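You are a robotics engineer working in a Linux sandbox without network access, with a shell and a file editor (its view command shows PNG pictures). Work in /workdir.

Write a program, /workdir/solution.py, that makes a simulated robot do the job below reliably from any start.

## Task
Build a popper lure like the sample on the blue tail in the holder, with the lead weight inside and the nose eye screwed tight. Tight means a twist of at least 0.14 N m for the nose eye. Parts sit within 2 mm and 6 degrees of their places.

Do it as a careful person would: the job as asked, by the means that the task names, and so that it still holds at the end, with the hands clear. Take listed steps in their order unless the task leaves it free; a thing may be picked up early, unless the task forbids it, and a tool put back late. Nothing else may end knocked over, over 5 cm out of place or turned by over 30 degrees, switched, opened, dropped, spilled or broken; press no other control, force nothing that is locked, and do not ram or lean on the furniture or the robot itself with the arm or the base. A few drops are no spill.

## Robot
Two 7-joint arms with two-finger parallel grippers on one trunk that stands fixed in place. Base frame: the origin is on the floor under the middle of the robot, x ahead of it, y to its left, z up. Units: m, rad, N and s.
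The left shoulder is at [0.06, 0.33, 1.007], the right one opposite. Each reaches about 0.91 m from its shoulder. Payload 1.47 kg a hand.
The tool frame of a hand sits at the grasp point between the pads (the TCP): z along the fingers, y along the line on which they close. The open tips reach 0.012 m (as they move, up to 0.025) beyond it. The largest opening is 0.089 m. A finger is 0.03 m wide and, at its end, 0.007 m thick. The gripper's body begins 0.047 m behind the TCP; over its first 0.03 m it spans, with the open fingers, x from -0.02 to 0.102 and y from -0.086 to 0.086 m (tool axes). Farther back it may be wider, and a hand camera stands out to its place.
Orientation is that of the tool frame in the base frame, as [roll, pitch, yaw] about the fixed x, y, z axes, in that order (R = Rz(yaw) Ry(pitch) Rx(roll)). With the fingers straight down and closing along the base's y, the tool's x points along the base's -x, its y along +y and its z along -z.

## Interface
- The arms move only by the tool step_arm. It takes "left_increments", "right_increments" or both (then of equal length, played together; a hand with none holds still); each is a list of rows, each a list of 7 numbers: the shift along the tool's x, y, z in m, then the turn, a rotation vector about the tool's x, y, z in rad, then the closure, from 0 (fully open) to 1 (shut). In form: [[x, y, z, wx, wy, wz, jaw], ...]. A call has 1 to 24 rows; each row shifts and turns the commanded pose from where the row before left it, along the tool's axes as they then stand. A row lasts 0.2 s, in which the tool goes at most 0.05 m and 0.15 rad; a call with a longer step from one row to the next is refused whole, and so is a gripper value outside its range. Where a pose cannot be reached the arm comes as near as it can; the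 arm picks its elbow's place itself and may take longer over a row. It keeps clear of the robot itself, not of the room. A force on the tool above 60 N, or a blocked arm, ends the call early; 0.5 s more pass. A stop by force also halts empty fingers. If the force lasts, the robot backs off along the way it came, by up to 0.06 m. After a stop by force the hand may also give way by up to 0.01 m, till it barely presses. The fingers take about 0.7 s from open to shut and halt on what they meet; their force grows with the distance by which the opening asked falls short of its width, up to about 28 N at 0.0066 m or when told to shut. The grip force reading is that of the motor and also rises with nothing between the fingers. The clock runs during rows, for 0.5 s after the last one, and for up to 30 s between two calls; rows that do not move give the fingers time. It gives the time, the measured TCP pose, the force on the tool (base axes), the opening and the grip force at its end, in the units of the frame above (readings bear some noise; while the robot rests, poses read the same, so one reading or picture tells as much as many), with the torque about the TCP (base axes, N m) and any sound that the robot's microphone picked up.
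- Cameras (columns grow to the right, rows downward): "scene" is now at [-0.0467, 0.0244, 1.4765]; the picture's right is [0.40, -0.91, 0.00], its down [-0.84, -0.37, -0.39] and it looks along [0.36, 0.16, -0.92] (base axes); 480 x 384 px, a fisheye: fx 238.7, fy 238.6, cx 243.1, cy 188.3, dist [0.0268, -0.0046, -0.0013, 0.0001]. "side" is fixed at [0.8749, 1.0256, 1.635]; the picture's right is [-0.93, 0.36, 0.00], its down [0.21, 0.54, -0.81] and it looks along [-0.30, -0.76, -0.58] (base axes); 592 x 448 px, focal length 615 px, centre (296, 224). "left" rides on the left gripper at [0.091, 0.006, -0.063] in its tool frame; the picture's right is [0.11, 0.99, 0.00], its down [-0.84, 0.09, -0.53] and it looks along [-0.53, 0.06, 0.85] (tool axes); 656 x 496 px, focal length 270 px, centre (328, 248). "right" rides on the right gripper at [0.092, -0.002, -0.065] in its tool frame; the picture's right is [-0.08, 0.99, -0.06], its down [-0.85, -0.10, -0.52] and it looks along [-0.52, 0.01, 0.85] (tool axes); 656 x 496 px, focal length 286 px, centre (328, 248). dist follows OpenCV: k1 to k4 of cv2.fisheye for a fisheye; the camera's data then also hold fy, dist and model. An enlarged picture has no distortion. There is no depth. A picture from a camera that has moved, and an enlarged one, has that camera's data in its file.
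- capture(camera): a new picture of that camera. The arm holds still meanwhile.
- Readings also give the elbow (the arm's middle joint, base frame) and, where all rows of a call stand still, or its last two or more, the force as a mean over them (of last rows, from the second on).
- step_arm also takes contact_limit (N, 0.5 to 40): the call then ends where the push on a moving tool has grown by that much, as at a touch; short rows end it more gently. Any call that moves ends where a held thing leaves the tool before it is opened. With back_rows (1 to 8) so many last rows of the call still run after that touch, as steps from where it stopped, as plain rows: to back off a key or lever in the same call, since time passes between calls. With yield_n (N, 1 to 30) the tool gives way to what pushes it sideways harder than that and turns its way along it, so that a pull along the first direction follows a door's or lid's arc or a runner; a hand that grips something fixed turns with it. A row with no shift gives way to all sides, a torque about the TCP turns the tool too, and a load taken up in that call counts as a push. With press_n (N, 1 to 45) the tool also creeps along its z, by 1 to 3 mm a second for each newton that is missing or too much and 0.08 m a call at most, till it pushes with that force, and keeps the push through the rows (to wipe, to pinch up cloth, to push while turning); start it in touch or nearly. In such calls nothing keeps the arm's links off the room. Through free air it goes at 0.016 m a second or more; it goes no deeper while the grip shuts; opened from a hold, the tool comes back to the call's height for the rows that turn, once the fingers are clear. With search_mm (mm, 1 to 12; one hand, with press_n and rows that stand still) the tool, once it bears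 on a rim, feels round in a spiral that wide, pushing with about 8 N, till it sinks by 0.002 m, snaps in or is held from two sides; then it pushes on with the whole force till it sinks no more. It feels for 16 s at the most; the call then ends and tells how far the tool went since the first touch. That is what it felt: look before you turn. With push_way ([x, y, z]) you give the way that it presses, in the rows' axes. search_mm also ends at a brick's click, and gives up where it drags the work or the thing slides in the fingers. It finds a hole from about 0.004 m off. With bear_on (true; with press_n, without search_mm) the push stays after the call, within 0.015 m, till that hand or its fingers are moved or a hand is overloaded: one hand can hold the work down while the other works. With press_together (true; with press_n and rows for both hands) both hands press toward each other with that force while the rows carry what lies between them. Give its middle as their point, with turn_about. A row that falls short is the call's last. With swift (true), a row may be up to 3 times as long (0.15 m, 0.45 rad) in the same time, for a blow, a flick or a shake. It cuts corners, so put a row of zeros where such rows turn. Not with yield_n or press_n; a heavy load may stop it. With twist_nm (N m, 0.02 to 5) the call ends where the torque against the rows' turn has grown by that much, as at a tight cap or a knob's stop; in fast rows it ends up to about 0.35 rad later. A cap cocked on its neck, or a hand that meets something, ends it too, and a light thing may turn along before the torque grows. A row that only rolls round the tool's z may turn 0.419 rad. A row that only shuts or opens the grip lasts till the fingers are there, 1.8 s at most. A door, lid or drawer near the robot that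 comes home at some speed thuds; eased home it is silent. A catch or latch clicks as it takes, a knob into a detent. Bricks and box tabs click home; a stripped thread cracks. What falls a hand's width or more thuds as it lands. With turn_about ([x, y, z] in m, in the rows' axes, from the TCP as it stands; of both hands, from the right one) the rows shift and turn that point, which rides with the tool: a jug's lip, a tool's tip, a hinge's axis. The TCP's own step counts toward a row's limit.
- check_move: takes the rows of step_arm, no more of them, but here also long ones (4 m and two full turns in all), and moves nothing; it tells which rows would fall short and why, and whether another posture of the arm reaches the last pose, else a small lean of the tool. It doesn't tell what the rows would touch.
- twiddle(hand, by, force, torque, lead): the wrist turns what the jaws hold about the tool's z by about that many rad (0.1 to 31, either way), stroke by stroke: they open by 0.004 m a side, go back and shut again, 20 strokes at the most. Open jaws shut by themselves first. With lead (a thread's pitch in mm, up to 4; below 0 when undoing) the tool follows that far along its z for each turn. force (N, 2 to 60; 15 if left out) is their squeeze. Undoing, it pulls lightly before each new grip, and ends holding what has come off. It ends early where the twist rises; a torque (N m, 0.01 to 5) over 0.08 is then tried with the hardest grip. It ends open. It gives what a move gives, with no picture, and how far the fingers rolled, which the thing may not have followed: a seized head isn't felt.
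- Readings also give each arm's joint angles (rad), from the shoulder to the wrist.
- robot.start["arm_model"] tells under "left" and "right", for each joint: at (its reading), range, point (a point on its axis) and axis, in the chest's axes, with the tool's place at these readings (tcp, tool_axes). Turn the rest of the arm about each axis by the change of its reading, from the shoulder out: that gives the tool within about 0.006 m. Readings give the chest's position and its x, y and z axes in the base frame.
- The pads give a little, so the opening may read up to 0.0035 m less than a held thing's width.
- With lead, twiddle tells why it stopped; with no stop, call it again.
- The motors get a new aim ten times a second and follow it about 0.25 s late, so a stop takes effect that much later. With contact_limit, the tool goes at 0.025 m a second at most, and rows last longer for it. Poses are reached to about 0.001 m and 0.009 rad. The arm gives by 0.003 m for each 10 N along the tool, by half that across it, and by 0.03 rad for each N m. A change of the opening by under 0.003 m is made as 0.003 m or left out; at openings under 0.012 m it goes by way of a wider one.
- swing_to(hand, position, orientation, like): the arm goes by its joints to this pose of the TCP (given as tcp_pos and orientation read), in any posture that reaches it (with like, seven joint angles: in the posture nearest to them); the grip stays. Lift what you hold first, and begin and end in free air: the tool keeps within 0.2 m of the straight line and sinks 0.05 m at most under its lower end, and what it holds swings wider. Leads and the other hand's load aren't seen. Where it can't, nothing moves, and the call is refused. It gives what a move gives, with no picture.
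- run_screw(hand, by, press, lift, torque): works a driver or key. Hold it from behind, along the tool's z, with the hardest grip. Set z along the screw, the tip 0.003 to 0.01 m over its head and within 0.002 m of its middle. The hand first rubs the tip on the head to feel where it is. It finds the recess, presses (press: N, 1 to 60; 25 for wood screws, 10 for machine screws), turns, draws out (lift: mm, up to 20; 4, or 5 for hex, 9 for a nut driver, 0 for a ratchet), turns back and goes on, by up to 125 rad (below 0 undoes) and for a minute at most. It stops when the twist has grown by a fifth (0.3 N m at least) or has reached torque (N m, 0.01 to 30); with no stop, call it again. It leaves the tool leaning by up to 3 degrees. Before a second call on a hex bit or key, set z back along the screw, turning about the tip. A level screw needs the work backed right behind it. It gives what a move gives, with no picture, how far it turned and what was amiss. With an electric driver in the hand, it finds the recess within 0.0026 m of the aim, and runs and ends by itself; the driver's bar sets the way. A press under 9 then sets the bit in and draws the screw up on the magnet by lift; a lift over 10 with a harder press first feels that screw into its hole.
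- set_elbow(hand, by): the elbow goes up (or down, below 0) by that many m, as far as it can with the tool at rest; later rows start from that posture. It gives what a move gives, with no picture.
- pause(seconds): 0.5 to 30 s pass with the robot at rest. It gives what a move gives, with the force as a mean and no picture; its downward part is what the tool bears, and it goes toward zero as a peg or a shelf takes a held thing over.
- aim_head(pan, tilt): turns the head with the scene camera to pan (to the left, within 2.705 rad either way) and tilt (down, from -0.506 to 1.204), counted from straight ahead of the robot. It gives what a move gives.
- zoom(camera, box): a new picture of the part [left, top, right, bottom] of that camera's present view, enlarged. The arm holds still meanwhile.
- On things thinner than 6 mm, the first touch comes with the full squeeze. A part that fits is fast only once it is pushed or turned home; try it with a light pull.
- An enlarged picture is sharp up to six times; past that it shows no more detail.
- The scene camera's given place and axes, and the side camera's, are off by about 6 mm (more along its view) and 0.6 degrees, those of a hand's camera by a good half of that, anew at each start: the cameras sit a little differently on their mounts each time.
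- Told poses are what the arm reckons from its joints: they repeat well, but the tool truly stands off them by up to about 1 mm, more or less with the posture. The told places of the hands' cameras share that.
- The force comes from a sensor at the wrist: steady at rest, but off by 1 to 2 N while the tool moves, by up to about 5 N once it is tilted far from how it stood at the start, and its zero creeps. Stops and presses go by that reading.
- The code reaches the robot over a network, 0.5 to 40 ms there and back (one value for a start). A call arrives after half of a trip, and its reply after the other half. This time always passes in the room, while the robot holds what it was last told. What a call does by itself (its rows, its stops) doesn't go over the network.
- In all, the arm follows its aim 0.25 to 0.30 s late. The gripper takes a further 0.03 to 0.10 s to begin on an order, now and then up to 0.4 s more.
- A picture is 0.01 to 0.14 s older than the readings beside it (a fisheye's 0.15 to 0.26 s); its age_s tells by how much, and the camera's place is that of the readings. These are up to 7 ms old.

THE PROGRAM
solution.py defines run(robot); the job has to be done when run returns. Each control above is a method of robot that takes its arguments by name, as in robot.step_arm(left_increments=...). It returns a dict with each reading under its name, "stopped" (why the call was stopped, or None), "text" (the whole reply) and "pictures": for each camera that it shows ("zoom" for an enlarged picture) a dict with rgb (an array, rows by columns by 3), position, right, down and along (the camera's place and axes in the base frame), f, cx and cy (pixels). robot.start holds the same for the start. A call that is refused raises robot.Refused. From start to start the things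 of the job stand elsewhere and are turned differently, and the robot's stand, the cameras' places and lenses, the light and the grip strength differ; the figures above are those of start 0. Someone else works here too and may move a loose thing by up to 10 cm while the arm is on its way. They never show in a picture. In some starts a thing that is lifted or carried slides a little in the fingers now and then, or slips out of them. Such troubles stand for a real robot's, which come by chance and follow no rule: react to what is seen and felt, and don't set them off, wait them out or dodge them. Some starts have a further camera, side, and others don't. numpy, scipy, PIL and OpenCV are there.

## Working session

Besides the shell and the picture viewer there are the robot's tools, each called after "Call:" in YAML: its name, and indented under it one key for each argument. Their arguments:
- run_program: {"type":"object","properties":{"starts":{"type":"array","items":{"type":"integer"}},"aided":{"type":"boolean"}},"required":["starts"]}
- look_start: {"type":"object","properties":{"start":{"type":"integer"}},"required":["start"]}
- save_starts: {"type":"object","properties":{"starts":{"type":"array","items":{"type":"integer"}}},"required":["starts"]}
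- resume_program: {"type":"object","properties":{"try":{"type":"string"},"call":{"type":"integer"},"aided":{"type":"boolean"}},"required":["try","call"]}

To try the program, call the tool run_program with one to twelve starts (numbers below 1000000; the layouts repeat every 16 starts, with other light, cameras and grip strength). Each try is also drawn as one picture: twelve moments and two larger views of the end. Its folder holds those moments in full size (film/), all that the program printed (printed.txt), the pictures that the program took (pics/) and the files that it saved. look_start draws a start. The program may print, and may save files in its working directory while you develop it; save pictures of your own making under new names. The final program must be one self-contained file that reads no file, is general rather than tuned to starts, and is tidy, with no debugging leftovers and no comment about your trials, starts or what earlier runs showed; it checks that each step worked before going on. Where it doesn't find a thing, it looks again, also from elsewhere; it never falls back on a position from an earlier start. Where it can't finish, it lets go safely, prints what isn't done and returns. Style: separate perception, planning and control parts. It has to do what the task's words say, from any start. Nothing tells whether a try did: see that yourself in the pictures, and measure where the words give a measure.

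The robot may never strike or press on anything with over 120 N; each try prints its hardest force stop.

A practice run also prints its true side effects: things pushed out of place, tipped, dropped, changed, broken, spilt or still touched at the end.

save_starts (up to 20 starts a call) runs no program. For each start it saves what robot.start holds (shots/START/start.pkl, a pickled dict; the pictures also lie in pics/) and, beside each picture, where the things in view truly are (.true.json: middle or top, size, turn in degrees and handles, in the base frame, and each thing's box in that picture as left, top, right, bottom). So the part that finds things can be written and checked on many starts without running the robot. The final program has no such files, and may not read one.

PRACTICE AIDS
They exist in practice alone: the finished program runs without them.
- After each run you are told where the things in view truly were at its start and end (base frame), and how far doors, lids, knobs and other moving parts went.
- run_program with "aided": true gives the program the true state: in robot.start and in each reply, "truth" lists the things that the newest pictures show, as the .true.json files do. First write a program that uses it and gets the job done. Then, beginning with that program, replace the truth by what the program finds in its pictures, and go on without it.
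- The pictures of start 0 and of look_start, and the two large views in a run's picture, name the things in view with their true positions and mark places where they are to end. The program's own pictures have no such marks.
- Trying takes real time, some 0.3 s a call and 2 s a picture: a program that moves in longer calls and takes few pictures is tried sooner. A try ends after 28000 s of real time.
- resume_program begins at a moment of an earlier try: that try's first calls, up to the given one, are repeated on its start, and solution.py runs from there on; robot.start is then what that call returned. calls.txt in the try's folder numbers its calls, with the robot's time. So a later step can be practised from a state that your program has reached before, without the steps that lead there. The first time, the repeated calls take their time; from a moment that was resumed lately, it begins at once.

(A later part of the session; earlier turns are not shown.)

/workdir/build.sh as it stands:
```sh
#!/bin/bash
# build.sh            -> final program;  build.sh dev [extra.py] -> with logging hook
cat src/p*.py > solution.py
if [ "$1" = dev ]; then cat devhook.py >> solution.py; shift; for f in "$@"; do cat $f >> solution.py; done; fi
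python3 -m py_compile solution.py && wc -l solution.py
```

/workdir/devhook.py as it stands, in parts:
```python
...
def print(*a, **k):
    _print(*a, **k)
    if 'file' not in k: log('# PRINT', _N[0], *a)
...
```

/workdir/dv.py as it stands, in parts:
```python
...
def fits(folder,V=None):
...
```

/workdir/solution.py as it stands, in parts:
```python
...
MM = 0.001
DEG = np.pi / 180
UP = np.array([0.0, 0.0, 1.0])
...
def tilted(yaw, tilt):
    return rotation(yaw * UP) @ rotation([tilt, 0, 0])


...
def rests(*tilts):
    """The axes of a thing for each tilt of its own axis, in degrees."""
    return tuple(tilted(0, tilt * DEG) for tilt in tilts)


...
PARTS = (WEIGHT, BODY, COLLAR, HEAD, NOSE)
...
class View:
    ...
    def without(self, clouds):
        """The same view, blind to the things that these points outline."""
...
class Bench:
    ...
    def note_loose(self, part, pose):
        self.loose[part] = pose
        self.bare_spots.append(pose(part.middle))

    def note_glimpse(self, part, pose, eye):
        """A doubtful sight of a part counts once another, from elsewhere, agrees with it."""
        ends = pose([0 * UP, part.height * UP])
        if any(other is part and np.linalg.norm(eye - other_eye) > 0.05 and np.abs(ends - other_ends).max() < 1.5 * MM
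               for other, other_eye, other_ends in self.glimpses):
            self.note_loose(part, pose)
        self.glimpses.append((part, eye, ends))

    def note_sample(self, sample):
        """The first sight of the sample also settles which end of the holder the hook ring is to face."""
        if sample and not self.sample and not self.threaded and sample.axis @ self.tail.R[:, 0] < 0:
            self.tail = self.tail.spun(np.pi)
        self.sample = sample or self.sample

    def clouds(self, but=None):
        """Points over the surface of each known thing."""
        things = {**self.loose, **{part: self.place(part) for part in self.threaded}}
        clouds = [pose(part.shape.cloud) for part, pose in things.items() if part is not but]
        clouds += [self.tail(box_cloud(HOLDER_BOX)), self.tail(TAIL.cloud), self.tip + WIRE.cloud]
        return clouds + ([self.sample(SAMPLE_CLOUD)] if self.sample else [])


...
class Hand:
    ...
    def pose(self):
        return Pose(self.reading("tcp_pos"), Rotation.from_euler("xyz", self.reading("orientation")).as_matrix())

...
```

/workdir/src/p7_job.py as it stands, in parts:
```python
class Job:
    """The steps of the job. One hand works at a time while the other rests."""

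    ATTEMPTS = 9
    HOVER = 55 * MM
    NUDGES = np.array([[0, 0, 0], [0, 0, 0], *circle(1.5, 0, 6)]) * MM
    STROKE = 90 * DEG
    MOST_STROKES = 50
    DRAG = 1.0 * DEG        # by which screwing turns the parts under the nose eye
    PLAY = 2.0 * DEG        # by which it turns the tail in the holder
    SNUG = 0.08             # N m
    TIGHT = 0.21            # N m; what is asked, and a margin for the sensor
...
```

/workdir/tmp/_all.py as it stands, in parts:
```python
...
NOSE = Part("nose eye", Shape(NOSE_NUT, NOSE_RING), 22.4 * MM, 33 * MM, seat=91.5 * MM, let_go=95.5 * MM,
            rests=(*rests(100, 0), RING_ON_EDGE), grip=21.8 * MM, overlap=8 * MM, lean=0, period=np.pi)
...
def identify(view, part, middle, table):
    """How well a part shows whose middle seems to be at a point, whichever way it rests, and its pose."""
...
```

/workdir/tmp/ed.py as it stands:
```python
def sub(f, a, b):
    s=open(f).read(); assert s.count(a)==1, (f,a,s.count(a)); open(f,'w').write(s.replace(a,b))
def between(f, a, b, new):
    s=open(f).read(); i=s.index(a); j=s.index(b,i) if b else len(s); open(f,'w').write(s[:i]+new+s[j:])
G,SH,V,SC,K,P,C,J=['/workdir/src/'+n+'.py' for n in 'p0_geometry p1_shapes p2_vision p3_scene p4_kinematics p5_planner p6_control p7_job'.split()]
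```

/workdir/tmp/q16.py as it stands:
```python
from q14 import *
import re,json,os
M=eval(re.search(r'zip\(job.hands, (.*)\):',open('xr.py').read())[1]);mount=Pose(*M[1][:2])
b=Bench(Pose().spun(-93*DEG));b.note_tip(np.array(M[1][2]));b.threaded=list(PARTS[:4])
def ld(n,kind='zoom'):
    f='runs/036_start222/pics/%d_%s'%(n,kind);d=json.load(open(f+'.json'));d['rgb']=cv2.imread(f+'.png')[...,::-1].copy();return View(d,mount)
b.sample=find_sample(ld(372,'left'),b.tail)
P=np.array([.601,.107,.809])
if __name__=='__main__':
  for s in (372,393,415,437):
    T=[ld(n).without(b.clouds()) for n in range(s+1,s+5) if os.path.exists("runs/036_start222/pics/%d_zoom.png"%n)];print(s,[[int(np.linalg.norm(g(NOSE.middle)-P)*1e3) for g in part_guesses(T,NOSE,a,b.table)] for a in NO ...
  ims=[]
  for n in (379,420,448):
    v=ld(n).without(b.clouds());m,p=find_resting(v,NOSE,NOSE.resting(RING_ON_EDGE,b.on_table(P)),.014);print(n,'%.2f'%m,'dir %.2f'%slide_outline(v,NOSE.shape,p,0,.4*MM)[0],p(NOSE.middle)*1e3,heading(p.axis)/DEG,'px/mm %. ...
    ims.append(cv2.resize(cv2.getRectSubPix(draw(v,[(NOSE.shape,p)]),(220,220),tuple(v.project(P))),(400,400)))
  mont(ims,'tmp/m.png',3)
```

```bash
cd /workdir && cp tmp/final_v3.py solution.py && grep "^#" runs/038_start222/log.txt | grep -v "identify.*=> \[0\.[0-3]" | cut -c1-230 | grep -v STROKE | head -90; grep STROKE runs/038_start222/log.txt | tail -3
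```

```text
# 5 find_sample v5 P([630.3  56.2 871.4] yaw-91.6 tilt0.0) => P([746.9  99.3 828.1] yaw-2.3 tilt90.0) 0.5s
# 10 find_resting v10 nose eye P([ 589.1 -131.7  805.9] yaw0.0 tilt100.0) 0.014 => [0.190, P([ 605.8 -146.   805.9] yaw-79.8 tilt100.0)] 0.3s
# 10 find_resting v10 nose eye P([ 587.4 -140.6  798.4] yaw0.0 tilt0.0) 0.014 => [0.357, P([ 591.1 -151.   798.4] yaw-76.8 tilt0.0)] 0.3s
# 10 find_resting v10 nose eye P([ 588.3 -128.4  805.1] yaw90.0 tilt78.0) 0.014 => [0.344, P([ 596.3 -173.3  805.1] yaw-76.7 tilt78.0)] 0.3s
# 11 find_resting v11 nose eye P([ 530.5 -144.7  805.9] yaw0.0 tilt100.0) 0.014 => [0.187, P([ 547.  -161.6  805.9] yaw-89.9 tilt100.0)] 0.3s
# 11 find_resting v11 nose eye P([ 530.6 -153.1  798.4] yaw0.0 tilt0.0) 0.014 => [0.202, P([ 544.9 -159.2  798.4] yaw-90.8 tilt0.0)] 0.3s
# 11 find_resting v11 nose eye P([ 530.6 -141.2  805.1] yaw90.0 tilt78.0) 0.014 => [0.331, P([ 544.9 -189.2  805.1] yaw-87.9 tilt78.0)] 0.3s
# 12 find_resting v12 nose eye P([474.5 211.5 805.9] yaw0.0 tilt100.0) 0.014 => [0.210, P([453.7 203.  805.9] yaw91.7 tilt100.0)] 0.3s
# 12 find_resting v12 nose eye P([476.3 192.4 798.4] yaw0.0 tilt0.0) 0.014 => [0.342, P([466.5 187.  798.4] yaw-90.5 tilt0.0)] 0.2s
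# 12 find_resting v12 nose eye P([475.3 210.1 805.1] yaw90.0 tilt78.0) 0.014 => [0.319, P([464.7 219.2 805.1] yaw90.6 tilt78.0)] 0.3s
# 13 find_resting v13 nose eye P([411.6  25.4 805.9] yaw0.0 tilt100.0) 0.014 => [0.130, P([389.9  31.3 805.9] yaw54.4 tilt100.0)] 0.3s
# 13 find_resting v13 nose eye P([415.3  11.9 798.4] yaw0.0 tilt0.0) 0.014 => [0.350, P([418.6  23.6 798.4] yaw-139.4 tilt0.0)] 0.2s
# 13 find_resting v13 nose eye P([413.3  26.6 805.1] yaw90.0 tilt78.0) 0.014 => [0.340, P([385.6  -4.4 805.1] yaw-140.0 tilt78.0)] 0.2s
# 14 find_resting v14 nose eye P([ 595.9 -136.4  805.9] yaw0.0 tilt100.0) 0.014 => [0.197, P([ 605.6 -145.7  805.9] yaw-79.3 tilt100.0)] 0.3s
# 14 find_resting v14 nose eye P([ 594.1 -145.1  798.4] yaw0.0 tilt0.0) 0.014 => [0.357, P([ 599.9 -133.8  798.4] yaw-73.8 tilt0.0)] 0.2s
# 14 find_resting v14 nose eye P([ 595.1 -133.   805.1] yaw90.0 tilt78.0) 0.014 => [0.340, P([ 596.5 -173.9  805.1] yaw-76.9 tilt78.0)] 0.2s
# 15 find_resting v15 nose eye P([495.8 387.  805.9] yaw0.0 tilt100.0) 0.014 => [0.142, P([487.2 380.6 805.9] yaw89.7 tilt100.0)] 0.3s
# 15 find_resting v15 nose eye P([496.9 362.6 798.4] yaw0.0 tilt0.0) 0.014 => [0.410, P([492.8 358.4 798.4] yaw99.6 tilt0.0)] 0.2s
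# 15 find_resting v15 nose eye P([496.3 383.1 805.1] yaw90.0 tilt78.0) 0.014 => [0.423, P([489.6 378.  805.1] yaw99.2 tilt78.0)] 0.2s
# 16 find_resting v16 nose eye P([493.9 388.3 805.9] yaw0.0 tilt100.0) 0.014 => [0.160, P([486.7 381.8 805.9] yaw96.5 tilt100.0)] 0.3s
# 16 find_resting v16 nose eye P([495.1 363.9 798.4] yaw0.0 tilt0.0) 0.014 => [0.430, P([493.3 355.3 798.4] yaw99.5 tilt0.0)] 0.2s
# 16 find_resting v16 nose eye P([494.5 384.4 805.1] yaw90.0 tilt78.0) 0.014 => [0.383, P([489.5 378.9 805.1] yaw99.0 tilt78.0)] 0.3s
# 17 find_resting v17 nose eye P([ 612.9 -160.1  805.9] yaw0.0 tilt100.0) 0.014 => [0.122, P([ 602.5 -190.1  805.9] yaw110.1 tilt100.0)] 0.3s
# 17 find_resting v17 nose eye P([ 610.6 -168.1  798.4] yaw0.0 tilt0.0) 0.014 => [0.338, P([ 615.8 -173.4  798.4] yaw106.3 tilt0.0)] 0.2s
# 17 find_resting v17 nose eye P([ 611.8 -156.4  805.1] yaw90.0 tilt78.0) 0.014 => [0.297, P([ 607.6 -207.1  805.1] yaw-78.6 tilt78.0)] 0.3s
# 18 find_resting v18 nose eye P([410.1  23.9 805.9] yaw0.0 tilt100.0) 0.014 => [0.142, P([405.1  10.2 805.9] yaw45.9 tilt100.0)] 0.3s
# 18 find_resting v18 nose eye P([413.8  10.4 798.4] yaw0.0 tilt0.0) 0.014 => [0.358, P([417.5  22.7 798.4] yaw-139.3 tilt0.0)] 0.2s
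# 18 find_resting v18 nose eye P([411.8  25.  805.1] yaw90.0 tilt78.0) 0.014 => [0.356, P([385.2  -5.  805.1] yaw-139.7 tilt78.0)] 0.3s
# 19 find_resting v19 nose eye P([ 589.1 -131.7  805.9] yaw0.0 tilt100.0) 0.014 => [0.178, P([ 605.7 -145.8  805.9] yaw-79.3 tilt100.0)] 0.3s
# 19 find_resting v19 nose eye P([ 587.4 -140.6  798.4] yaw0.0 tilt0.0) 0.014 => [0.365, P([ 591.1 -151.   798.4] yaw-76.8 tilt0.0)] 0.3s
# 19 find_resting v19 nose eye P([ 588.3 -128.4  805.1] yaw90.0 tilt78.0) 0.014 => [0.344, P([ 596.3 -173.4  805.1] yaw-76.8 tilt78.0)] 0.2s
# 20 find_resting v20 nose eye P([ 530.5 -144.7  805.9] yaw0.0 tilt100.0) 0.014 => [0.185, P([ 546.9 -161.7  805.9] yaw-90.0 tilt100.0)] 0.3s
# 20 find_resting v20 nose eye P([ 530.6 -153.1  798.4] yaw0.0 tilt0.0) 0.014 => [0.199, P([ 544.9 -159.3  798.4] yaw-90.9 tilt0.0)] 0.2s
# 20 find_resting v20 nose eye P([ 530.6 -141.2  805.1] yaw90.0 tilt78.0) 0.014 => [0.221, P([ 545.2 -185.7  805.1] yaw-90.0 tilt78.0)] 0.3s
# 21 find_resting v21 nose eye P([474.5 211.5 805.9] yaw0.0 tilt100.0) 0.014 => [0.204, P([453.4 203.  805.9] yaw90.1 tilt100.0)] 0.3s
# 21 find_resting v21 nose eye P([476.3 192.4 798.4] yaw0.0 tilt0.0) 0.014 => [0.351, P([466.2 180.3 798.4] yaw-89.9 tilt0.0)] 0.2s
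# 21 find_resting v21 nose eye P([475.3 210.1 805.1] yaw90.0 tilt78.0) 0.014 => [0.321, P([465.3 219.4 805.1] yaw89.1 tilt78.0)] 0.2s
# 22 find_resting v22 nose eye P([411.6  25.4 805.9] yaw0.0 tilt100.0) 0.014 => [0.089, P([390.   31.8 805.9] yaw56.5 tilt100.0)] 0.3s
# 22 find_resting v22 nose eye P([415.3  11.9 798.4] yaw0.0 tilt0.0) 0.014 => [0.346, P([419.1  24.1 798.4] yaw-139.5 tilt0.0)] 0.2s
# 22 find_resting v22 nose eye P([413.3  26.6 805.1] yaw90.0 tilt78.0) 0.014 => [0.361, P([385.7  -4.3 805.1] yaw-140.2 tilt78.0)] 0.3s
# 23 find_resting v23 nose eye P([ 595.9 -136.4  805.9] yaw0.0 tilt100.0) 0.014 => [0.179, P([ 605.6 -145.6  805.9] yaw-79.4 tilt100.0)] 0.3s
# 23 find_resting v23 nose eye P([ 594.1 -145.1  798.4] yaw0.0 tilt0.0) 0.014 => [0.367, P([ 599.7 -133.   798.4] yaw-73.9 tilt0.0)] 0.3s
# 23 find_resting v23 nose eye P([ 595.1 -133.   805.1] yaw90.0 tilt78.0) 0.014 => [0.329, P([ 596.4 -173.1  805.1] yaw-76.7 tilt78.0)] 0.3s
# 24 find_resting v24 nose eye P([495.8 386.9 805.9] yaw0.0 tilt100.0) 0.014 => [0.137, P([487.1 380.2 805.9] yaw90.1 tilt100.0)] 0.3s
# 24 find_resting v24 nose eye P([496.9 362.6 798.4] yaw0.0 tilt0.0) 0.014 => [0.399, P([492.9 358.  798.4] yaw99.6 tilt0.0)] 0.2s
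# 24 find_resting v24 nose eye P([496.3 383.1 805.1] yaw90.0 tilt78.0) 0.014 => [0.324, P([495.1 375.  805.1] yaw89.7 tilt78.0)] 0.2s
# 25 find_resting v25 nose eye P([493.9 388.3 805.9] yaw0.0 tilt100.0) 0.014 => [0.148, P([486.9 379.6 805.9] yaw95.6 tilt100.0)] 0.3s
# 25 find_resting v25 nose eye P([495.1 363.9 798.4] yaw0.0 tilt0.0) 0.014 => [0.414, P([493.3 355.4 798.4] yaw99.6 tilt0.0)] 0.3s
# 25 find_resting v25 nose eye P([494.5 384.4 805.1] yaw90.0 tilt78.0) 0.014 => [0.396, P([489.7 376.6 805.1] yaw99.5 tilt78.0)] 0.3s
# 26 find_resting v26 nose eye P([ 612.9 -160.1  805.9] yaw0.0 tilt100.0) 0.014 => [0.131, P([ 602.7 -190.4  805.9] yaw109.1 tilt100.0)] 0.3s
# 26 find_resting v26 nose eye P([ 610.6 -168.1  798.4] yaw0.0 tilt0.0) 0.014 => [0.338, P([ 616.2 -174.5  798.4] yaw106.2 tilt0.0)] 0.2s
# 26 find_resting v26 nose eye P([ 611.8 -156.4  805.1] yaw90.0 tilt78.0) 0.014 => [0.277, P([ 607.2 -201.   805.1] yaw-76.4 tilt78.0)] 0.2s
# 27 find_resting v27 nose eye P([410.1  23.9 805.9] yaw0.0 tilt100.0) 0.014 => [0.123, P([405.9  11.3 805.9] yaw44.1 tilt100.0)] 0.3s
# 27 find_resting v27 nose eye P([413.8  10.4 798.4] yaw0.0 tilt0.0) 0.014 => [0.358, P([416.4  21.7 798.4] yaw-139.6 tilt0.0)] 0.2s
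# 27 find_resting v27 nose eye P([411.8  25.  805.1] yaw90.0 tilt78.0) 0.014 => [0.360, P([385.1  -5.1 805.1] yaw-139.5 tilt78.0)] 0.3s
# 32 find_sample v32 P([630.3  56.2 871.4] yaw-91.6 tilt0.0) => P([747.2  98.7 828. ] yaw-2.3 tilt90.0) 0.5s
# 37 find_resting v37 nose eye P([483.8 -78.1 805.9] yaw0.0 tilt100.0) 0.014 => [0.351, P([ 482.9 -110.5  805.9] yaw177.3 tilt100.0)] 0.3s
# 37 find_resting v37 nose eye P([485.4 -93.1 798.4] yaw0.0 tilt0.0) 0.014 => [0.222, P([475.4 -90.2 798.4] yaw-94.9 tilt0.0)] 0.2s
# 37 find_resting v37 nose eye P([484.5 -77.6 805.1] yaw90.0 tilt78.0) 0.014 => [0.200, P([ 474.3 -108.8  805.1] yaw-89.5 tilt78.0)] 0.3s
# 38 find_resting v38 nose eye P([464.9 114.5 805.9] yaw0.0 tilt100.0) 0.014 => [0.188, P([448.4  95.7 805.9] yaw96.2 tilt100.0)] 0.3s
# 38 find_resting v38 nose eye P([467.   93.8 798.4] yaw0.0 tilt0.0) 0.014 => [0.374, P([464.4  97.7 798.4] yaw-84.4 tilt0.0)] 0.2s
# 38 find_resting v38 nose eye P([465.9 112.4 805.1] yaw90.0 tilt78.0) 0.014 => [0.281, P([467.1  85.5 805.1] yaw-80.0 tilt78.0)] 0.3s
# 39 find_resting v39 nose eye P([ 437.7 -294.4  805.9] yaw0.0 tilt100.0) 0.014 => [0.254, P([ 422.  -307.9  805.9] yaw80.3 tilt100.0)] 0.3s
# 39 find_resting v39 nose eye P([ 440.6 -302.9  798.4] yaw0.0 tilt0.0) 0.014 => [0.180, P([ 428.  -287.1  798.4] yaw69.4 tilt0.0)] 0.2s
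# 39 find_resting v39 nose eye P([ 439.  -291.   805.1] yaw90.0 tilt78.0) 0.014 => [0.240, P([ 450.8 -309.9  805.1] yaw4.3 tilt78.0)] 0.3s
# 40 find_resting v40 nose eye P([462.9 118.6 805.9] yaw0.0 tilt100.0) 0.014 => [0.232, P([448.4  98.5 805.9] yaw89.1 tilt100.0)] 0.3s
# 40 find_resting v40 nose eye P([465.   97.8 798.4] yaw0.0 tilt0.0) 0.014 => [0.364, P([464.5  99.2 798.4] yaw-89.7 tilt0.0)] 0.2s
# 40 find_resting v40 nose eye P([463.9 116.4 805.1] yaw90.0 tilt78.0) 0.014 => [0.285, P([465.7  85.5 805.1] yaw-83.9 tilt78.0)] 0.3s
# 41 find_resting v41 nose eye P([ 595.9 -229.8  805.9] yaw0.0 tilt100.0) 0.014 => [0.162, P([ 606.  -242.   805.9] yaw-79.9 tilt100.0)] 0.3s
# 41 find_resting v41 nose eye P([ 594.  -240.2  798.4] yaw0.0 tilt0.0) 0.014 => [0.376, P([ 599.7 -231.1  798.4] yaw-69.5 tilt0.0)] 0.2s
# 41 find_resting v41 nose eye P([ 595.  -227.2  805.1] yaw90.0 tilt78.0) 0.014 => [0.340, P([ 611.  -261.3  805.1] yaw-69.5 tilt78.0)] 0.2s
# 42 find_resting v42 nose eye P([ 425.4 -266.1  805.9] yaw0.0 tilt100.0) 0.014 => [0.234, P([ 417.7 -298.1  805.9] yaw80.2 tilt100.0)] 0.3s
# 42 find_resting v42 nose eye P([ 428.7 -275.4  798.4] yaw0.0 tilt0.0) 0.014 => [0.278, P([ 428.8 -268.2  798.4] yaw66.9 tilt0.0)] 0.2s
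# 42 find_resting v42 nose eye P([ 426.9 -263.   805.1] yaw90.0 tilt78.0) 0.014 => [0.263, P([ 416.9 -292.6  805.1] yaw-114.9 tilt78.0)] 0.3s
# 43 find_resting v43 nose eye P([ 623.1 -331.1  805.9] yaw0.0 tilt100.0) 0.014 => [0.168, P([ 636.1 -346.1  805.9] yaw-72.6 tilt100.0)] 0.3s
# 43 find_resting v43 nose eye P([ 620.5 -338.4  798.4] yaw0.0 tilt0.0) 0.014 => [0.365, P([ 625.9 -345.7  798.4] yaw106.9 tilt0.0)] 0.3s
# 43 find_resting v43 nose eye P([ 621.9 -327.1  805.1] yaw90.0 tilt78.0) 0.014 => [0.365, P([ 631.  -377.   805.1] yaw-73.1 tilt78.0)] 0.2s
# 44 find_resting v44 nose eye P([ 593.5 -221.3  805.9] yaw0.0 tilt100.0) 0.014 => [0.175, P([ 605.9 -241.5  805.9] yaw-74.1 tilt100.0)] 0.3s
# 44 find_resting v44 nose eye P([ 591.8 -232.   798.4] yaw0.0 tilt0.0) 0.014 => [0.369, P([ 599.7 -231.1  798.4] yaw-69.6 tilt0.0)] 0.3s
# 44 find_resting v44 nose eye P([ 592.7 -218.8  805.1] yaw90.0 tilt78.0) 0.014 => [0.356, P([ 611.5 -262.6  805.1] yaw-69.5 tilt78.0)] 0.3s
# 45 find_resting v45 nose eye P([458.7 126.4 805.9] yaw0.0 tilt100.0) 0.014 => [0.227, P([448.3  96.8 805.9] yaw93.7 tilt100.0)] 0.3s
# 45 find_resting v45 nose eye P([460.9 105.4 798.4] yaw0.0 tilt0.0) 0.014 => [0.383, P([464.4  97.7 798.4] yaw-84.3 tilt0.0)] 0.3s
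# 45 find_resting v45 nose eye P([459.7 124.1 805.1] yaw90.0 tilt78.0) 0.014 => [0.319, P([465.   85.3 805.1] yaw-85.2 tilt78.0)] 0.3s
# 46 find_resting v46 nose eye P([483.8 -78.1 805.9] yaw0.0 tilt100.0) 0.014 => [0.343, P([ 483.4 -110.5  805.9] yaw177.1 tilt100.0)] 0.3s
# 46 find_resting v46 nose eye P([485.4 -93.1 798.4] yaw0.0 tilt0.0) 0.014 => [0.220, P([476.  -79.3 798.4] yaw-94.8 tilt0.0)] 0.2s
# 46 find_resting v46 nose eye P([484.5 -77.6 805.1] yaw90.0 tilt78.0) 0.014 => [0.197, P([ 474.4 -108.6  805.1] yaw-89.7 tilt78.0)] 0.2s
# 47 find_resting v47 nose eye P([464.9 114.5 805.9] yaw0.0 tilt100.0) 0.014 => [0.233, P([448.3  98.2 805.9] yaw89.8 tilt100.0)] 0.3s
# 47 find_resting v47 nose eye P([467.   93.8 798.4] yaw0.0 tilt0.0) 0.014 => [0.366, P([464.4  97.7 798.4] yaw-84.2 tilt0.0)] 0.2s
# 47 find_resting v47 nose eye P([465.9 112.4 805.1] yaw90.0 tilt78.0) 0.014 => [0.279, P([467.   85.5 805.1] yaw-80.3 tilt78.0)] 0.2s
# 48 find_resting v48 nose eye P([ 437.7 -294.4  805.9] yaw0.0 tilt100.0) 0.014 => [0.257, P([ 422.2 -307.6  805.9] yaw80.2 tilt100.0)] 0.3s
# 407 STROKE => 0.120 0.0s
# 430 STROKE => 0.200 0.0s
# 452 STROKE => 0.270 0.0s
```

View /workdir/runs/038_start222/film.png

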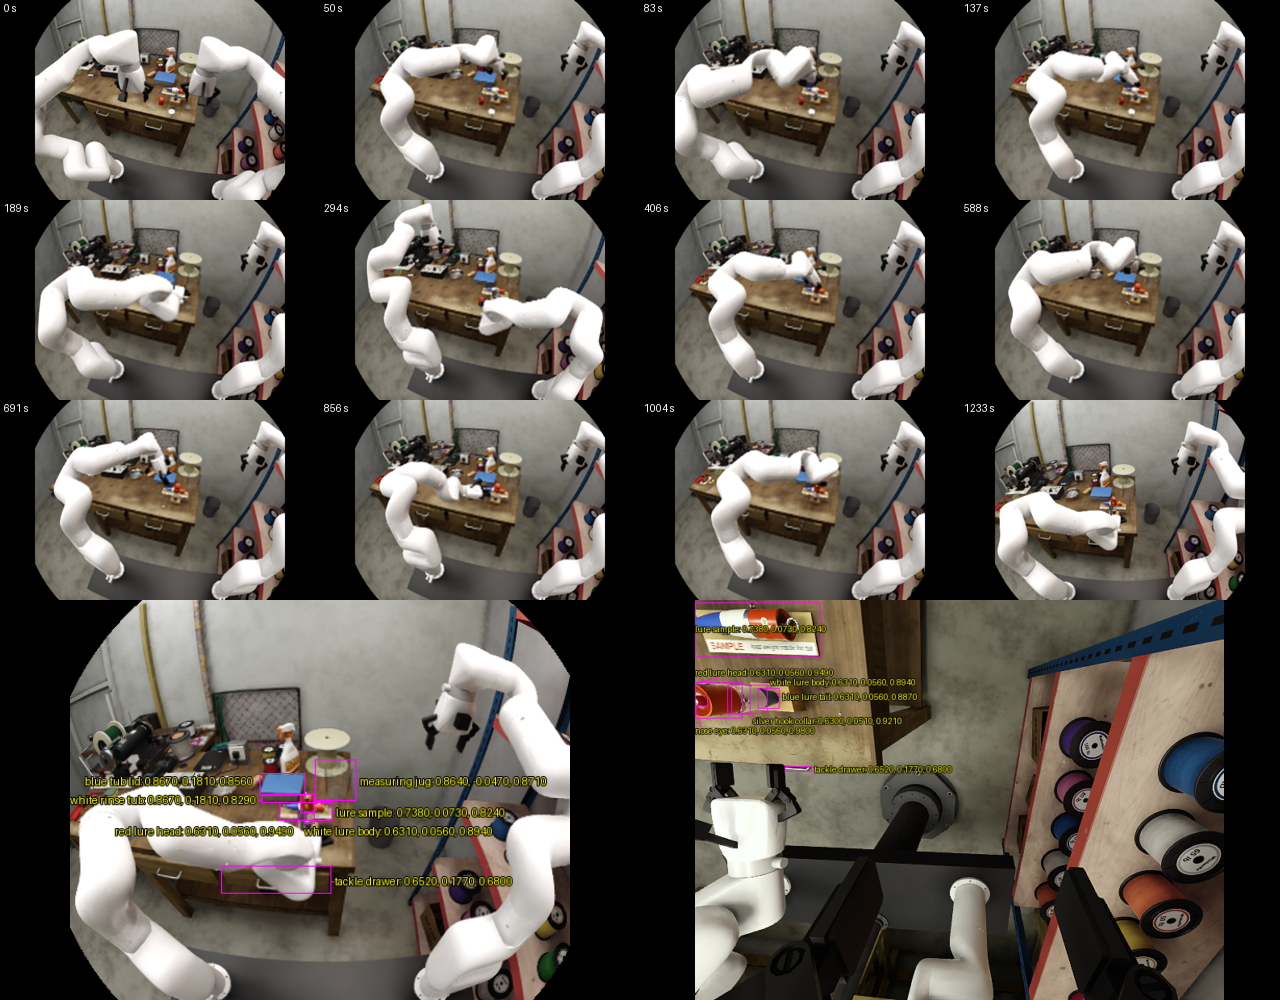

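```bash
cd /workdir && grep "^#" runs/038_start222/log.txt | grep -E "identify.*=> \[0\.[4-9]|PRINT|transfer|find_held|find_threaded" | sed -E 's/P\(\[[^]]*\] yaw[-0-9.]* tilt0.0\) =>/=>/' | cut -c1-210 | head -40; echo; grep -n "contact_limit" runs/038_start222/log.txt | cut -c1-250 | head -12
```

```text
# 70 identify v70 nose eye [600.7 106.3 808.5] 0.798 => [0.461, P([612.2 118.  805.1] yaw45.8 tilt78.0)] 0.9s
# 72 identify v72 nose eye [604.1 109.9 803.1] 0.798 => [0.477, P([612.3 117.9 805.1] yaw45.5 tilt78.0)] 0.9s
# 79 identify v79 nose eye [600.7 106.3 808.5] 0.798 => [0.462, P([612.2 118.  805.1] yaw45.8 tilt78.0)] 0.9s
# 94 identify v94 nose eye [604.4 109.4 814.9] 0.798 => [0.454, P([612.3 118.2 805.1] yaw45.9 tilt78.0)] 0.9s
# 103 identify v103 nose eye [604.4 109.4 814.9] 0.798 => [0.451, P([612.2 118.1 805.1] yaw45.9 tilt78.0)] 0.9s
# 106 transfer  nose eye => None 0.0s
# PRINT 115 Setback with the nose eye: no grip on it leads to the wire.
# 128 identify v128 nose eye [587.4  84.6 815.1] 0.799 => [0.500, P([595.7  99.5 805.3] yaw60.5 tilt78.0)] 0.9s
# 132 identify v132 nose eye [587.4  85.5 808.7] 0.799 => [0.525, P([595.7  99.5 805.3] yaw60.3 tilt78.0)] 0.9s
# 137 identify v137 nose eye [587.4  84.6 815.1] 0.799 => [0.507, P([595.7  99.6 805.3] yaw60.5 tilt78.0)] 0.9s
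# 142 transfer  nose eye => None 0.0s
# PRINT 149 Setback with the nose eye: no grip on it leads to the wire.
# 159 identify v159 nose eye [563.9 120.3 803.3] 0.799 => [0.624, P([563.2 136.4 806.2] yaw5.2 tilt100.0)] 0.9s
# 159 transfer  nose eye => T(L P([565.2 114.  827. ] yaw95.2 tilt155.0) -> P([543.6 236.8 827. ] yaw95.2 tilt155.0) wire=False) 1.1s
# 172 transfer  nose eye => T(L P([544.2 229.8 823.7] yaw-84.8 tilt180.0) -> P([619.6  76.1 992.9] yaw118.4 tilt80.0) wire=True) 0.8s
# PRINT 182 Setback with the nose eye: it slipped out of the fingers.
# 195 identify v195 nose eye [613.  116.2 803.1] 0.798 => [0.654, P([603.5 129.2 805.9] yaw36.4 tilt100.0)] 0.9s
# 195 transfer  nose eye => None 0.1s
# PRINT 202 Setback with the nose eye: no grip on it leads to the wire.
# 212 identify v212 nose eye [570.4 117.3 803.1] 0.798 => [0.633, P([564.3 132.5 805.9] yaw20.3 tilt100.0)] 0.9s
# 212 transfer  nose eye => T(L P([567.  119.  825.5] yaw-54.7 tilt130.0) -> P([540.1 244.8 825.5] yaw-54.7 tilt130.0) wire=False) 1.0s
# PRINT 220 Setback with the nose eye: it slipped out of the fingers.
# 233 identify v233 nose eye [564.2 155.7 803.1] 0.798 => [0.599, P([554.  170.1 805.9] yaw25.3 tilt100.0)] 0.8s
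# 242 identify v242 nose eye [564.2 155.7 803.1] 0.798 => [0.608, P([553.7 169.9 805.9] yaw26.1 tilt100.0)] 0.9s
# 242 transfer  nose eye => T(L P([559.6 157.8 823.7] yaw116.1 tilt180.0) -> P([541.8 245.5 823.7] yaw116.1 tilt180.0) wire=False) 1.1s
# 253 transfer  nose eye => T(L P([548.8 231.1 823.7] yaw-63.9 tilt180.0) -> P([619.6  76.1 992.9] yaw118.4 tilt80.0) wire=True) 0.7s
# 266 find_held v266 nose eye P([630.2  55.6 989.3] yaw28.1 tilt0.2) [-882.1 -471.    -2.1] => [0.677, P([630.2  55.8 989.5] yaw30.4 tilt0.8)] 1.1s
# 277 find_threaded v277 nose eye => [0.636, P([630.8  56.  967.1] yaw28.6 tilt0.1)] 0.3s
# 414 find_threaded v414 nose eye => [0.664, P([631.   55.9 963.1] yaw21.8 tilt0.2)] 0.3s
# 437 find_threaded v437 nose eye => [0.656, P([630.4  56.2 963.4] yaw-3.4 tilt0.1)] 0.4s
# 459 find_threaded v459 nose eye => [0.661, P([630.9  56.1 963. ] yaw-24.4 tilt0.1)] 0.4s
# 464 find_threaded v464 red head => [0.681, P([631.2  56.2 924.3] yaw87.0 tilt0.0)] 0.2s
# PRINT 464 mounted; head in line True

420:112 t611.3 step_ r 11 rows [-42.1   0.   35.4   0.    0.    0. ] {'contact_limit': 4} -> p [626.5 131.  825.9] F [-0.2, 1.0, 0.2] T [-0.09, 0.01, -0.12] w0.0 g 22.9  
423:113 t613.9 step_ r 15 rows [-40.7  36.5 -48.4   0.    0.    0. ] {'contact_limit': 4} -> p [590.9 111.4 825.7] F [0.1, 1.0, 2.2] T [-0.12, 0.0, -0.12] w0.0 g 22.9 stopped in row 10 (right hand): the force on the tool changed by as much as was ask
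540:146 t664.6 step_ r 11 rows [-47.6   0.   27.5   0.    0.    0. ] {'contact_limit': 4} -> p [572.4  51.  823.8] F [-0.1, 1.0, -0.2] T [-0.06, -0.02, -0.14] w0.0 g 21.0  
543:147 t667.9 step_ r 14 rows [  0. -68.   0.   0.   0.   0.] {'contact_limit': 4} -> p [572.  118.6 823.7] F [0.0, 0.9, -0.1] T [-0.07, 0.0, -0.13] w0.0 g 20.7  
584:168 t697.5 step_ l 11 rows [23.2  0.  49.9  0.   0.   0. ] {'contact_limit': 4} -> p [567.6 112.1 827.3] F [0.2, -0.1, 1.3] T [0.08, 0.04, -0.01] w34.3 g 0.1  
591:171 t704.2 step_ l 4 rows [ 6.4 -0.1 13.7  0.   0.   0. ] {'contact_limit': 4} -> p [547.6 235.6 827.9] F [0.0, -0.3, 0.2] T [0.05, 0.01, 0.01] w22.3 g 28.0  
610:180 t720.6 step_ l 11 rows [ 0.  0. 55.  0.  0.  0.] {'contact_limit': 4} -> p [550.4 229.9 824. ] F [0.0, -0.5, 0.6] T [0.07, 0.0, 0.0] w34.1 g 0.0  
649:199 t755.2 step_ l 11 rows [-47.6   0.   27.5   0.    0.    0. ] {'contact_limit': 4} -> p [644.1 123.5 823.7] F [-0.5, -0.3, 1.5] T [0.07, 0.03, -0.02] w0.0 g 20.8  
652:200 t758.3 step_ l 13 rows [ 0. 63.  0.  0.  0.  0.] {'contact_limit': 4} -> p [582.5 140.1 823.6] F [-0.1, -0.4, 0.7] T [0.1, -0.01, 0.0] w0.0 g 20.8  
687:218 t783.1 step_ l 11 rows [-42.1   0.   35.4   0.    0.    0. ] {'contact_limit': 4} -> p [566.6 118.8 825.8] F [-0.1, -0.2, 1.5] T [0.03, 0.06, 0.04] w34.8 g 0.2  
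776:249 t828.3 step_ l 11 rows [ 0.  0. 55.  0.  0.  0.] {'contact_limit': 4} -> p [560.1 158.5 823.5] F [-0.1, -0.2, 0.4] T [0.0, 0.0, 0.0] w34.1 g 0.1  
783:252 t832.9 step_ l 3 rows [ 0.  -0.1 15.   0.   0.   0. ] {'contact_limit': 4} -> p [541.9 245.6 824. ] F [0.2, -0.1, 1.1] T [0.05, 0.0, -0.02] w22.3 g 27.6  
```

```bash
cd /workdir && export PYTHONPATH=$PYTHONPATH:.:tmp OMP_NUM_THREADS=1 && sed -i 's/ATTEMPTS = 9/ATTEMPTS = 12/' src/p7_job.py && nproc && sed -n 30,45p dv.py && cat > tmp/q19.py <<'E'
from dv import *
from multiprocessing import Pool
import os
def one(r):
    out=[]
    try: F=fits(r)
    except Exception as e: return []
    for name,a in F:
        if name=='identify' and a[1] is NOSE:
            m,p=identify(*a); out.append((r,a[0].n,round(m,2),abs(p.R[2,0])>.7,np.round(p(NOSE.middle)*1e3)))
            if len(out)>=6: break
    return out
if __name__=='__main__':
    R=[r for r in sorted(glob.glob('runs/02[3568]_*')) if os.path.exists(r+'/fits.pkl')]
    with Pool(3) as p: A=[x for o in p.map(one,R,1) for x in o]
    print(len(R),'runs',len(A),'looks;',sum(x[2]>.48 for x in A),'accepted; on-edge wins over .38:')
    for x in A:
        if x[3] and x[2]>.38: print(x)
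E
time python3 tmp/q19.py
```

```text
1
            try:name,a=pickle.load(f)
            except EOFError: break
            out.append((name,[V[x] if k=='view' else Pose(**x) if k=='pose' else PARTS[x] if k=='part' else x for k,x in a]))
    return out

def close(name=None,part=None):
    for f,nm,n,pic,m,po,w,k,pose,rest in pickle.load(open('/workdir/tmp/close.pkl','rb')):
        if name in(None,nm) and part in(None,PARTS[k]):
            pic=dict(pic);pic['rgb']=cv2.imdecode(pic['rgb'],1);po=Pose(**po)
            v=View(pic,Pose(**m)).without([po(box_corners(b)) for b in finger_boxes(w)]);v.n=n;v.tool=po;v.tag='%s:%d'%(f.replace('_start','/'),n)
            yield v,PARTS[k],Pose(**pose),*rest
46 runs 124 looks; 87 accepted; on-edge wins over .38:
real	1m20.849s
user	2m28.465s
sys	0m6.762s
```

```bash
cd /workdir && export PYTHONPATH=$PYTHONPATH:.:tmp OMP_NUM_THREADS=1 && ./build.sh && python3 tmp/lint.py; diff tmp/final_v3.py solution.py; timeout 500 python3 mock.py 0 5 13 14 2>&1 | tail -12 | cut -c1-200
```

```text
1691 solution.py
longest 119 trailing 0
['print("Screwing has turned the head: loosening the nose eye to set it again.")', 'print(f"Setback with the {part.name}: {setback}.")', 'print(f"Stopped: {trouble}.")', 'print("Not mounted:", ", ".join(part.name for part in job.to_do))', 'print("The lure is built and its nose eye is tight.")']
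212a213,217
> def rests(*tilts):
>     """The axes of a thing for each tilt of its own axis, in degrees."""
>     return tuple(tilted(0, tilt * DEG) for tilt in tilts)
> 
> 
223c228
<     tilts: tuple            # of its axis, in degrees, in each way that it can rest; the usual one first
---
>     rests: tuple            # its axes in each way that it can rest; the usual one first
246a252
> RING_ON_EDGE = tilted(0, 78 * DEG) @ rotation(90 * DEG * UP)
261c267
<               tilts=(0, 90), grip=16 * MM, overlap=8 * MM, lean=38)
---
>               rests=rests(0, 90), grip=16 * MM, overlap=8 * MM, lean=38)
263c269
<             tilts=(0, 87, 180), grip=45 * MM, overlap=15 * MM)
---
>             rests=rests(0, 87, 180), grip=45 * MM, overlap=15 * MM)
265c271
<               tilts=(0,), grip=4.5 * MM, overlap=4.5 * MM, lean=15, period=2 * np.pi)
---
>               rests=rests(0), grip=4.5 * MM, overlap=4.5 * MM, lean=15, period=2 * np.pi)
267c273
<             tilts=(0, 88, 180), grip=48 * MM, overlap=17 * MM, period=np.pi)
---
>             rests=rests(0, 88, 180), grip=48 * MM, overlap=17 * MM, period=np.pi)
269c275
<             tilts=(100, 0), grip=21.8 * MM, overlap=8 * MM, lean=0, period=np.pi)
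---
>             rests=(*rests(100, 0), RING_ON_EDGE), grip=21.8 * MM, overlap=8 * MM, lean=0, period=np.pi)
552,553c558,559
< def part_guesses(views, part, tilt, table):
<     """Poses in which the part may be resting on the table with this tilt."""
---
> def part_guesses(views, part, axes, table):
>     """Poses in which the part may be resting on the table with these axes, whatever its turn about the vertical."""
555,556c561,562
<     yaws, grid = ([0], (4, 3)) if tilt % 180 == 0 and part is not NOSE else (range(0, 360, 15), (2, 2))
<     finds = []
---
>     yaws, grid = ([0], (4, 3)) if stands(Pose(R=axes)) and part is not NOSE else (range(0, 360, 15), (2, 2))
>     turns, finds = [rotation(yaw * DEG * UP) for yaw in yaws], []
559,560c565
<             _, pose = best(slide_outline(view, shape, part.resting(tilted(yaw * DEG, tilt * DEG), spot), reach, MM)
<                            for yaw in yaws)
---
>             _, pose = best(slide_outline(view, shape, part.resting(turn @ axes, spot), reach, MM) for turn in turns)
591,592c596,597
<     for tilt in part.tilts:
<         guess = part.resting(tilted(0, tilt * DEG), table * UP)
---
>     for axes in part.rests:
>         guess = part.resting(axes, table * UP)
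655a661
>         self.glimpses = []
673a680,683
>     def is_on_edge(self, part):
>         """Whether it is the nose eye, balanced on the edge of its ring."""
>         return part is NOSE and abs(self.loose[part].R[2, 0]) > 0.7
> 
684a695,702
>     def note_glimpse(self, part, pose, eye):
>         """A doubtful sight of a part counts once another, from elsewhere, agrees with it."""
>         ends = pose([0 * UP, part.height * UP])
>         if any(other is part and np.linalg.norm(eye - other_eye) > 0.05 and np.abs(ends - other_ends).max() < 1.5 * MM
>                for other, other_eye, other_ends in self.glimpses):
>             self.note_loose(part, pose)
>         self.glimpses.append((part, eye, ends))
> 
1029a1048,1049
>         if self.bench.is_on_edge(part):
>             return None
1036c1056
<         """Directions in which a hemmed-in part can slide and roll on without harm, the roomiest first."""
---
>         """Directions in which a part that needs a push can slide and roll on without harm, the roomiest first."""
1037a1058,1059
>         if room_at(middle, cloud) > self.PUSH_LENGTH and not self.bench.is_on_edge(part):
>             return []
1043c1065
<             if (np.all((low < end) & (end < high)) and rooms[0] < self.PUSH_LENGTH
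---
>             if (np.all((low < end) & (end < high))
1268c1290
<     ATTEMPTS = 9
---
>     ATTEMPTS = 12
1409c1431
<             for least_match in (SURE_MATCH, GOOD_MATCH):
---
>             for strict in (True, False):
1411c1433,1437
<                     self.search(part, [tile.without(bench.clouds()) for tile in tiles], least_match)
---
>                     match, pose = self.search(part, [tile.without(bench.clouds()) for tile in tiles])
>                     if match > (SURE_MATCH if strict else GOOD_MATCH):
>                         bench.note_loose(part, pose)
>                     elif match > FAIR_MATCH and not strict:
>                         bench.note_glimpse(part, pose, view.camera.p)
1415,1416c1441,1442
<     def search(self, part, tiles, least_match):
<         """Has a close look at each likely place of a part."""
---
>     def search(self, part, tiles):
>         """Has a close look at each likely place of a part. Returns the best match and its pose."""
1418c1444
<         for guess in (guess for tilt in part.tilts for guess in part_guesses(tiles, part, tilt, self.bench.table)):
---
>         for guess in (guess for axes in part.rests for guess in part_guesses(tiles, part, axes, self.bench.table)):
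1423,1424c1449
<         if match > least_match:
<             self.bench.note_loose(part, pose)
---
>         return match, pose
1479c1504
<         """Slides a part away from what hems it in, if there is room for that."""
---
>         """Pushes a part off its edge, or away from what hems it in, if there is room for that."""
The lure is built and its nose eye is tight.
0 431 calls 674 s; cpu 11 (-0.44, 40) (0.123, 15, 'right') [1.0, 1.0]
The lure is built and its nose eye is tight.
5 415 calls 664 s; cpu 9 (-0.44, 39) (0.14, 214, 'left') [1.0, 0.0]
The lure is built and its nose eye is tight.
13 432 calls 716 s; cpu 11 (-0.44, 40) (0.126, 63, 'left') [1.0, 1.0]
The lure is built and its nose eye is tight.
14 432 calls 688 s; cpu 9 (-0.44, 39) (0.104, 146, 'left') [1.0, -179.0]
```

```bash
cd /workdir && export PYTHONPATH=$PYTHONPATH:.:tmp OMP_NUM_THREADS=1 && python3 - <<'E'
from ed import *
s=open(SH).read()
s=s.replace("def rests(*tilts):","def tilts(*angles):").replace("tuple(tilted(0, tilt * DEG) for tilt in tilts)","tuple(tilted(0, angle * DEG) for angle in angles)").replace("rests=rests(","rests=tilts(").replace("(*rests(100","(*tilts(100")
open(SH,'w').write(s)
between(SC,"    def note_glimpse(","    def note_sample(",'''    def note_glimpse(self, part, pose, camera):
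        """A doubtful sight of a part counts once an earlier one, from elsewhere, agrees with it."""
        ends = pose([0 * UP, part.height * UP])
        if any(np.linalg.norm(camera - old_camera) > 0.05 and np.abs(ends - old_ends).max() < 1.5 * MM
               for old_camera, old_ends in self.glimpses[part]):
            self.note_loose(part, pose)
        self.glimpses[part].append((camera, ends))

''')
sub(SC,"self.glimpses = []","self.glimpses = {part: [] for part in PARTS}")
E
./build.sh && python3 tmp/lint.py | head -3 | cut -c1-200 && python3 - <<'E'
from q16 import *
for n in (379,385,420):
    v=ld(n).without(b.clouds());m,p=identify(v,NOSE,P,b.table);b.note_glimpse(NOSE,p,v.camera.p);print(n,round(m,2),NOSE in b.loose)
E
timeout 300 python3 mock.py 0 | tail -2; cp solution.py tmp/final_v4.py; rm -rf tmp/src_v4; cp -r src tmp/src_v4
```

```text
1691 solution.py
longest 119 trailing 0
['print("Screwing has turned the head: loosening the nose eye to set it again.")', 'print(f"Setback with the {part.name}: {setback}.")', 'print(f"Stopped: {trouble}.")', 'print("Not mounted:", ", ".jo
379 0.38 False
385 0.41 False
420 0.46 True
The lure is built and its nose eye is tight.
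0 431 calls 674 s; cpu 11 (-0.44, 40) (0.123, 15, 'right') [1.0, 1.0]
```

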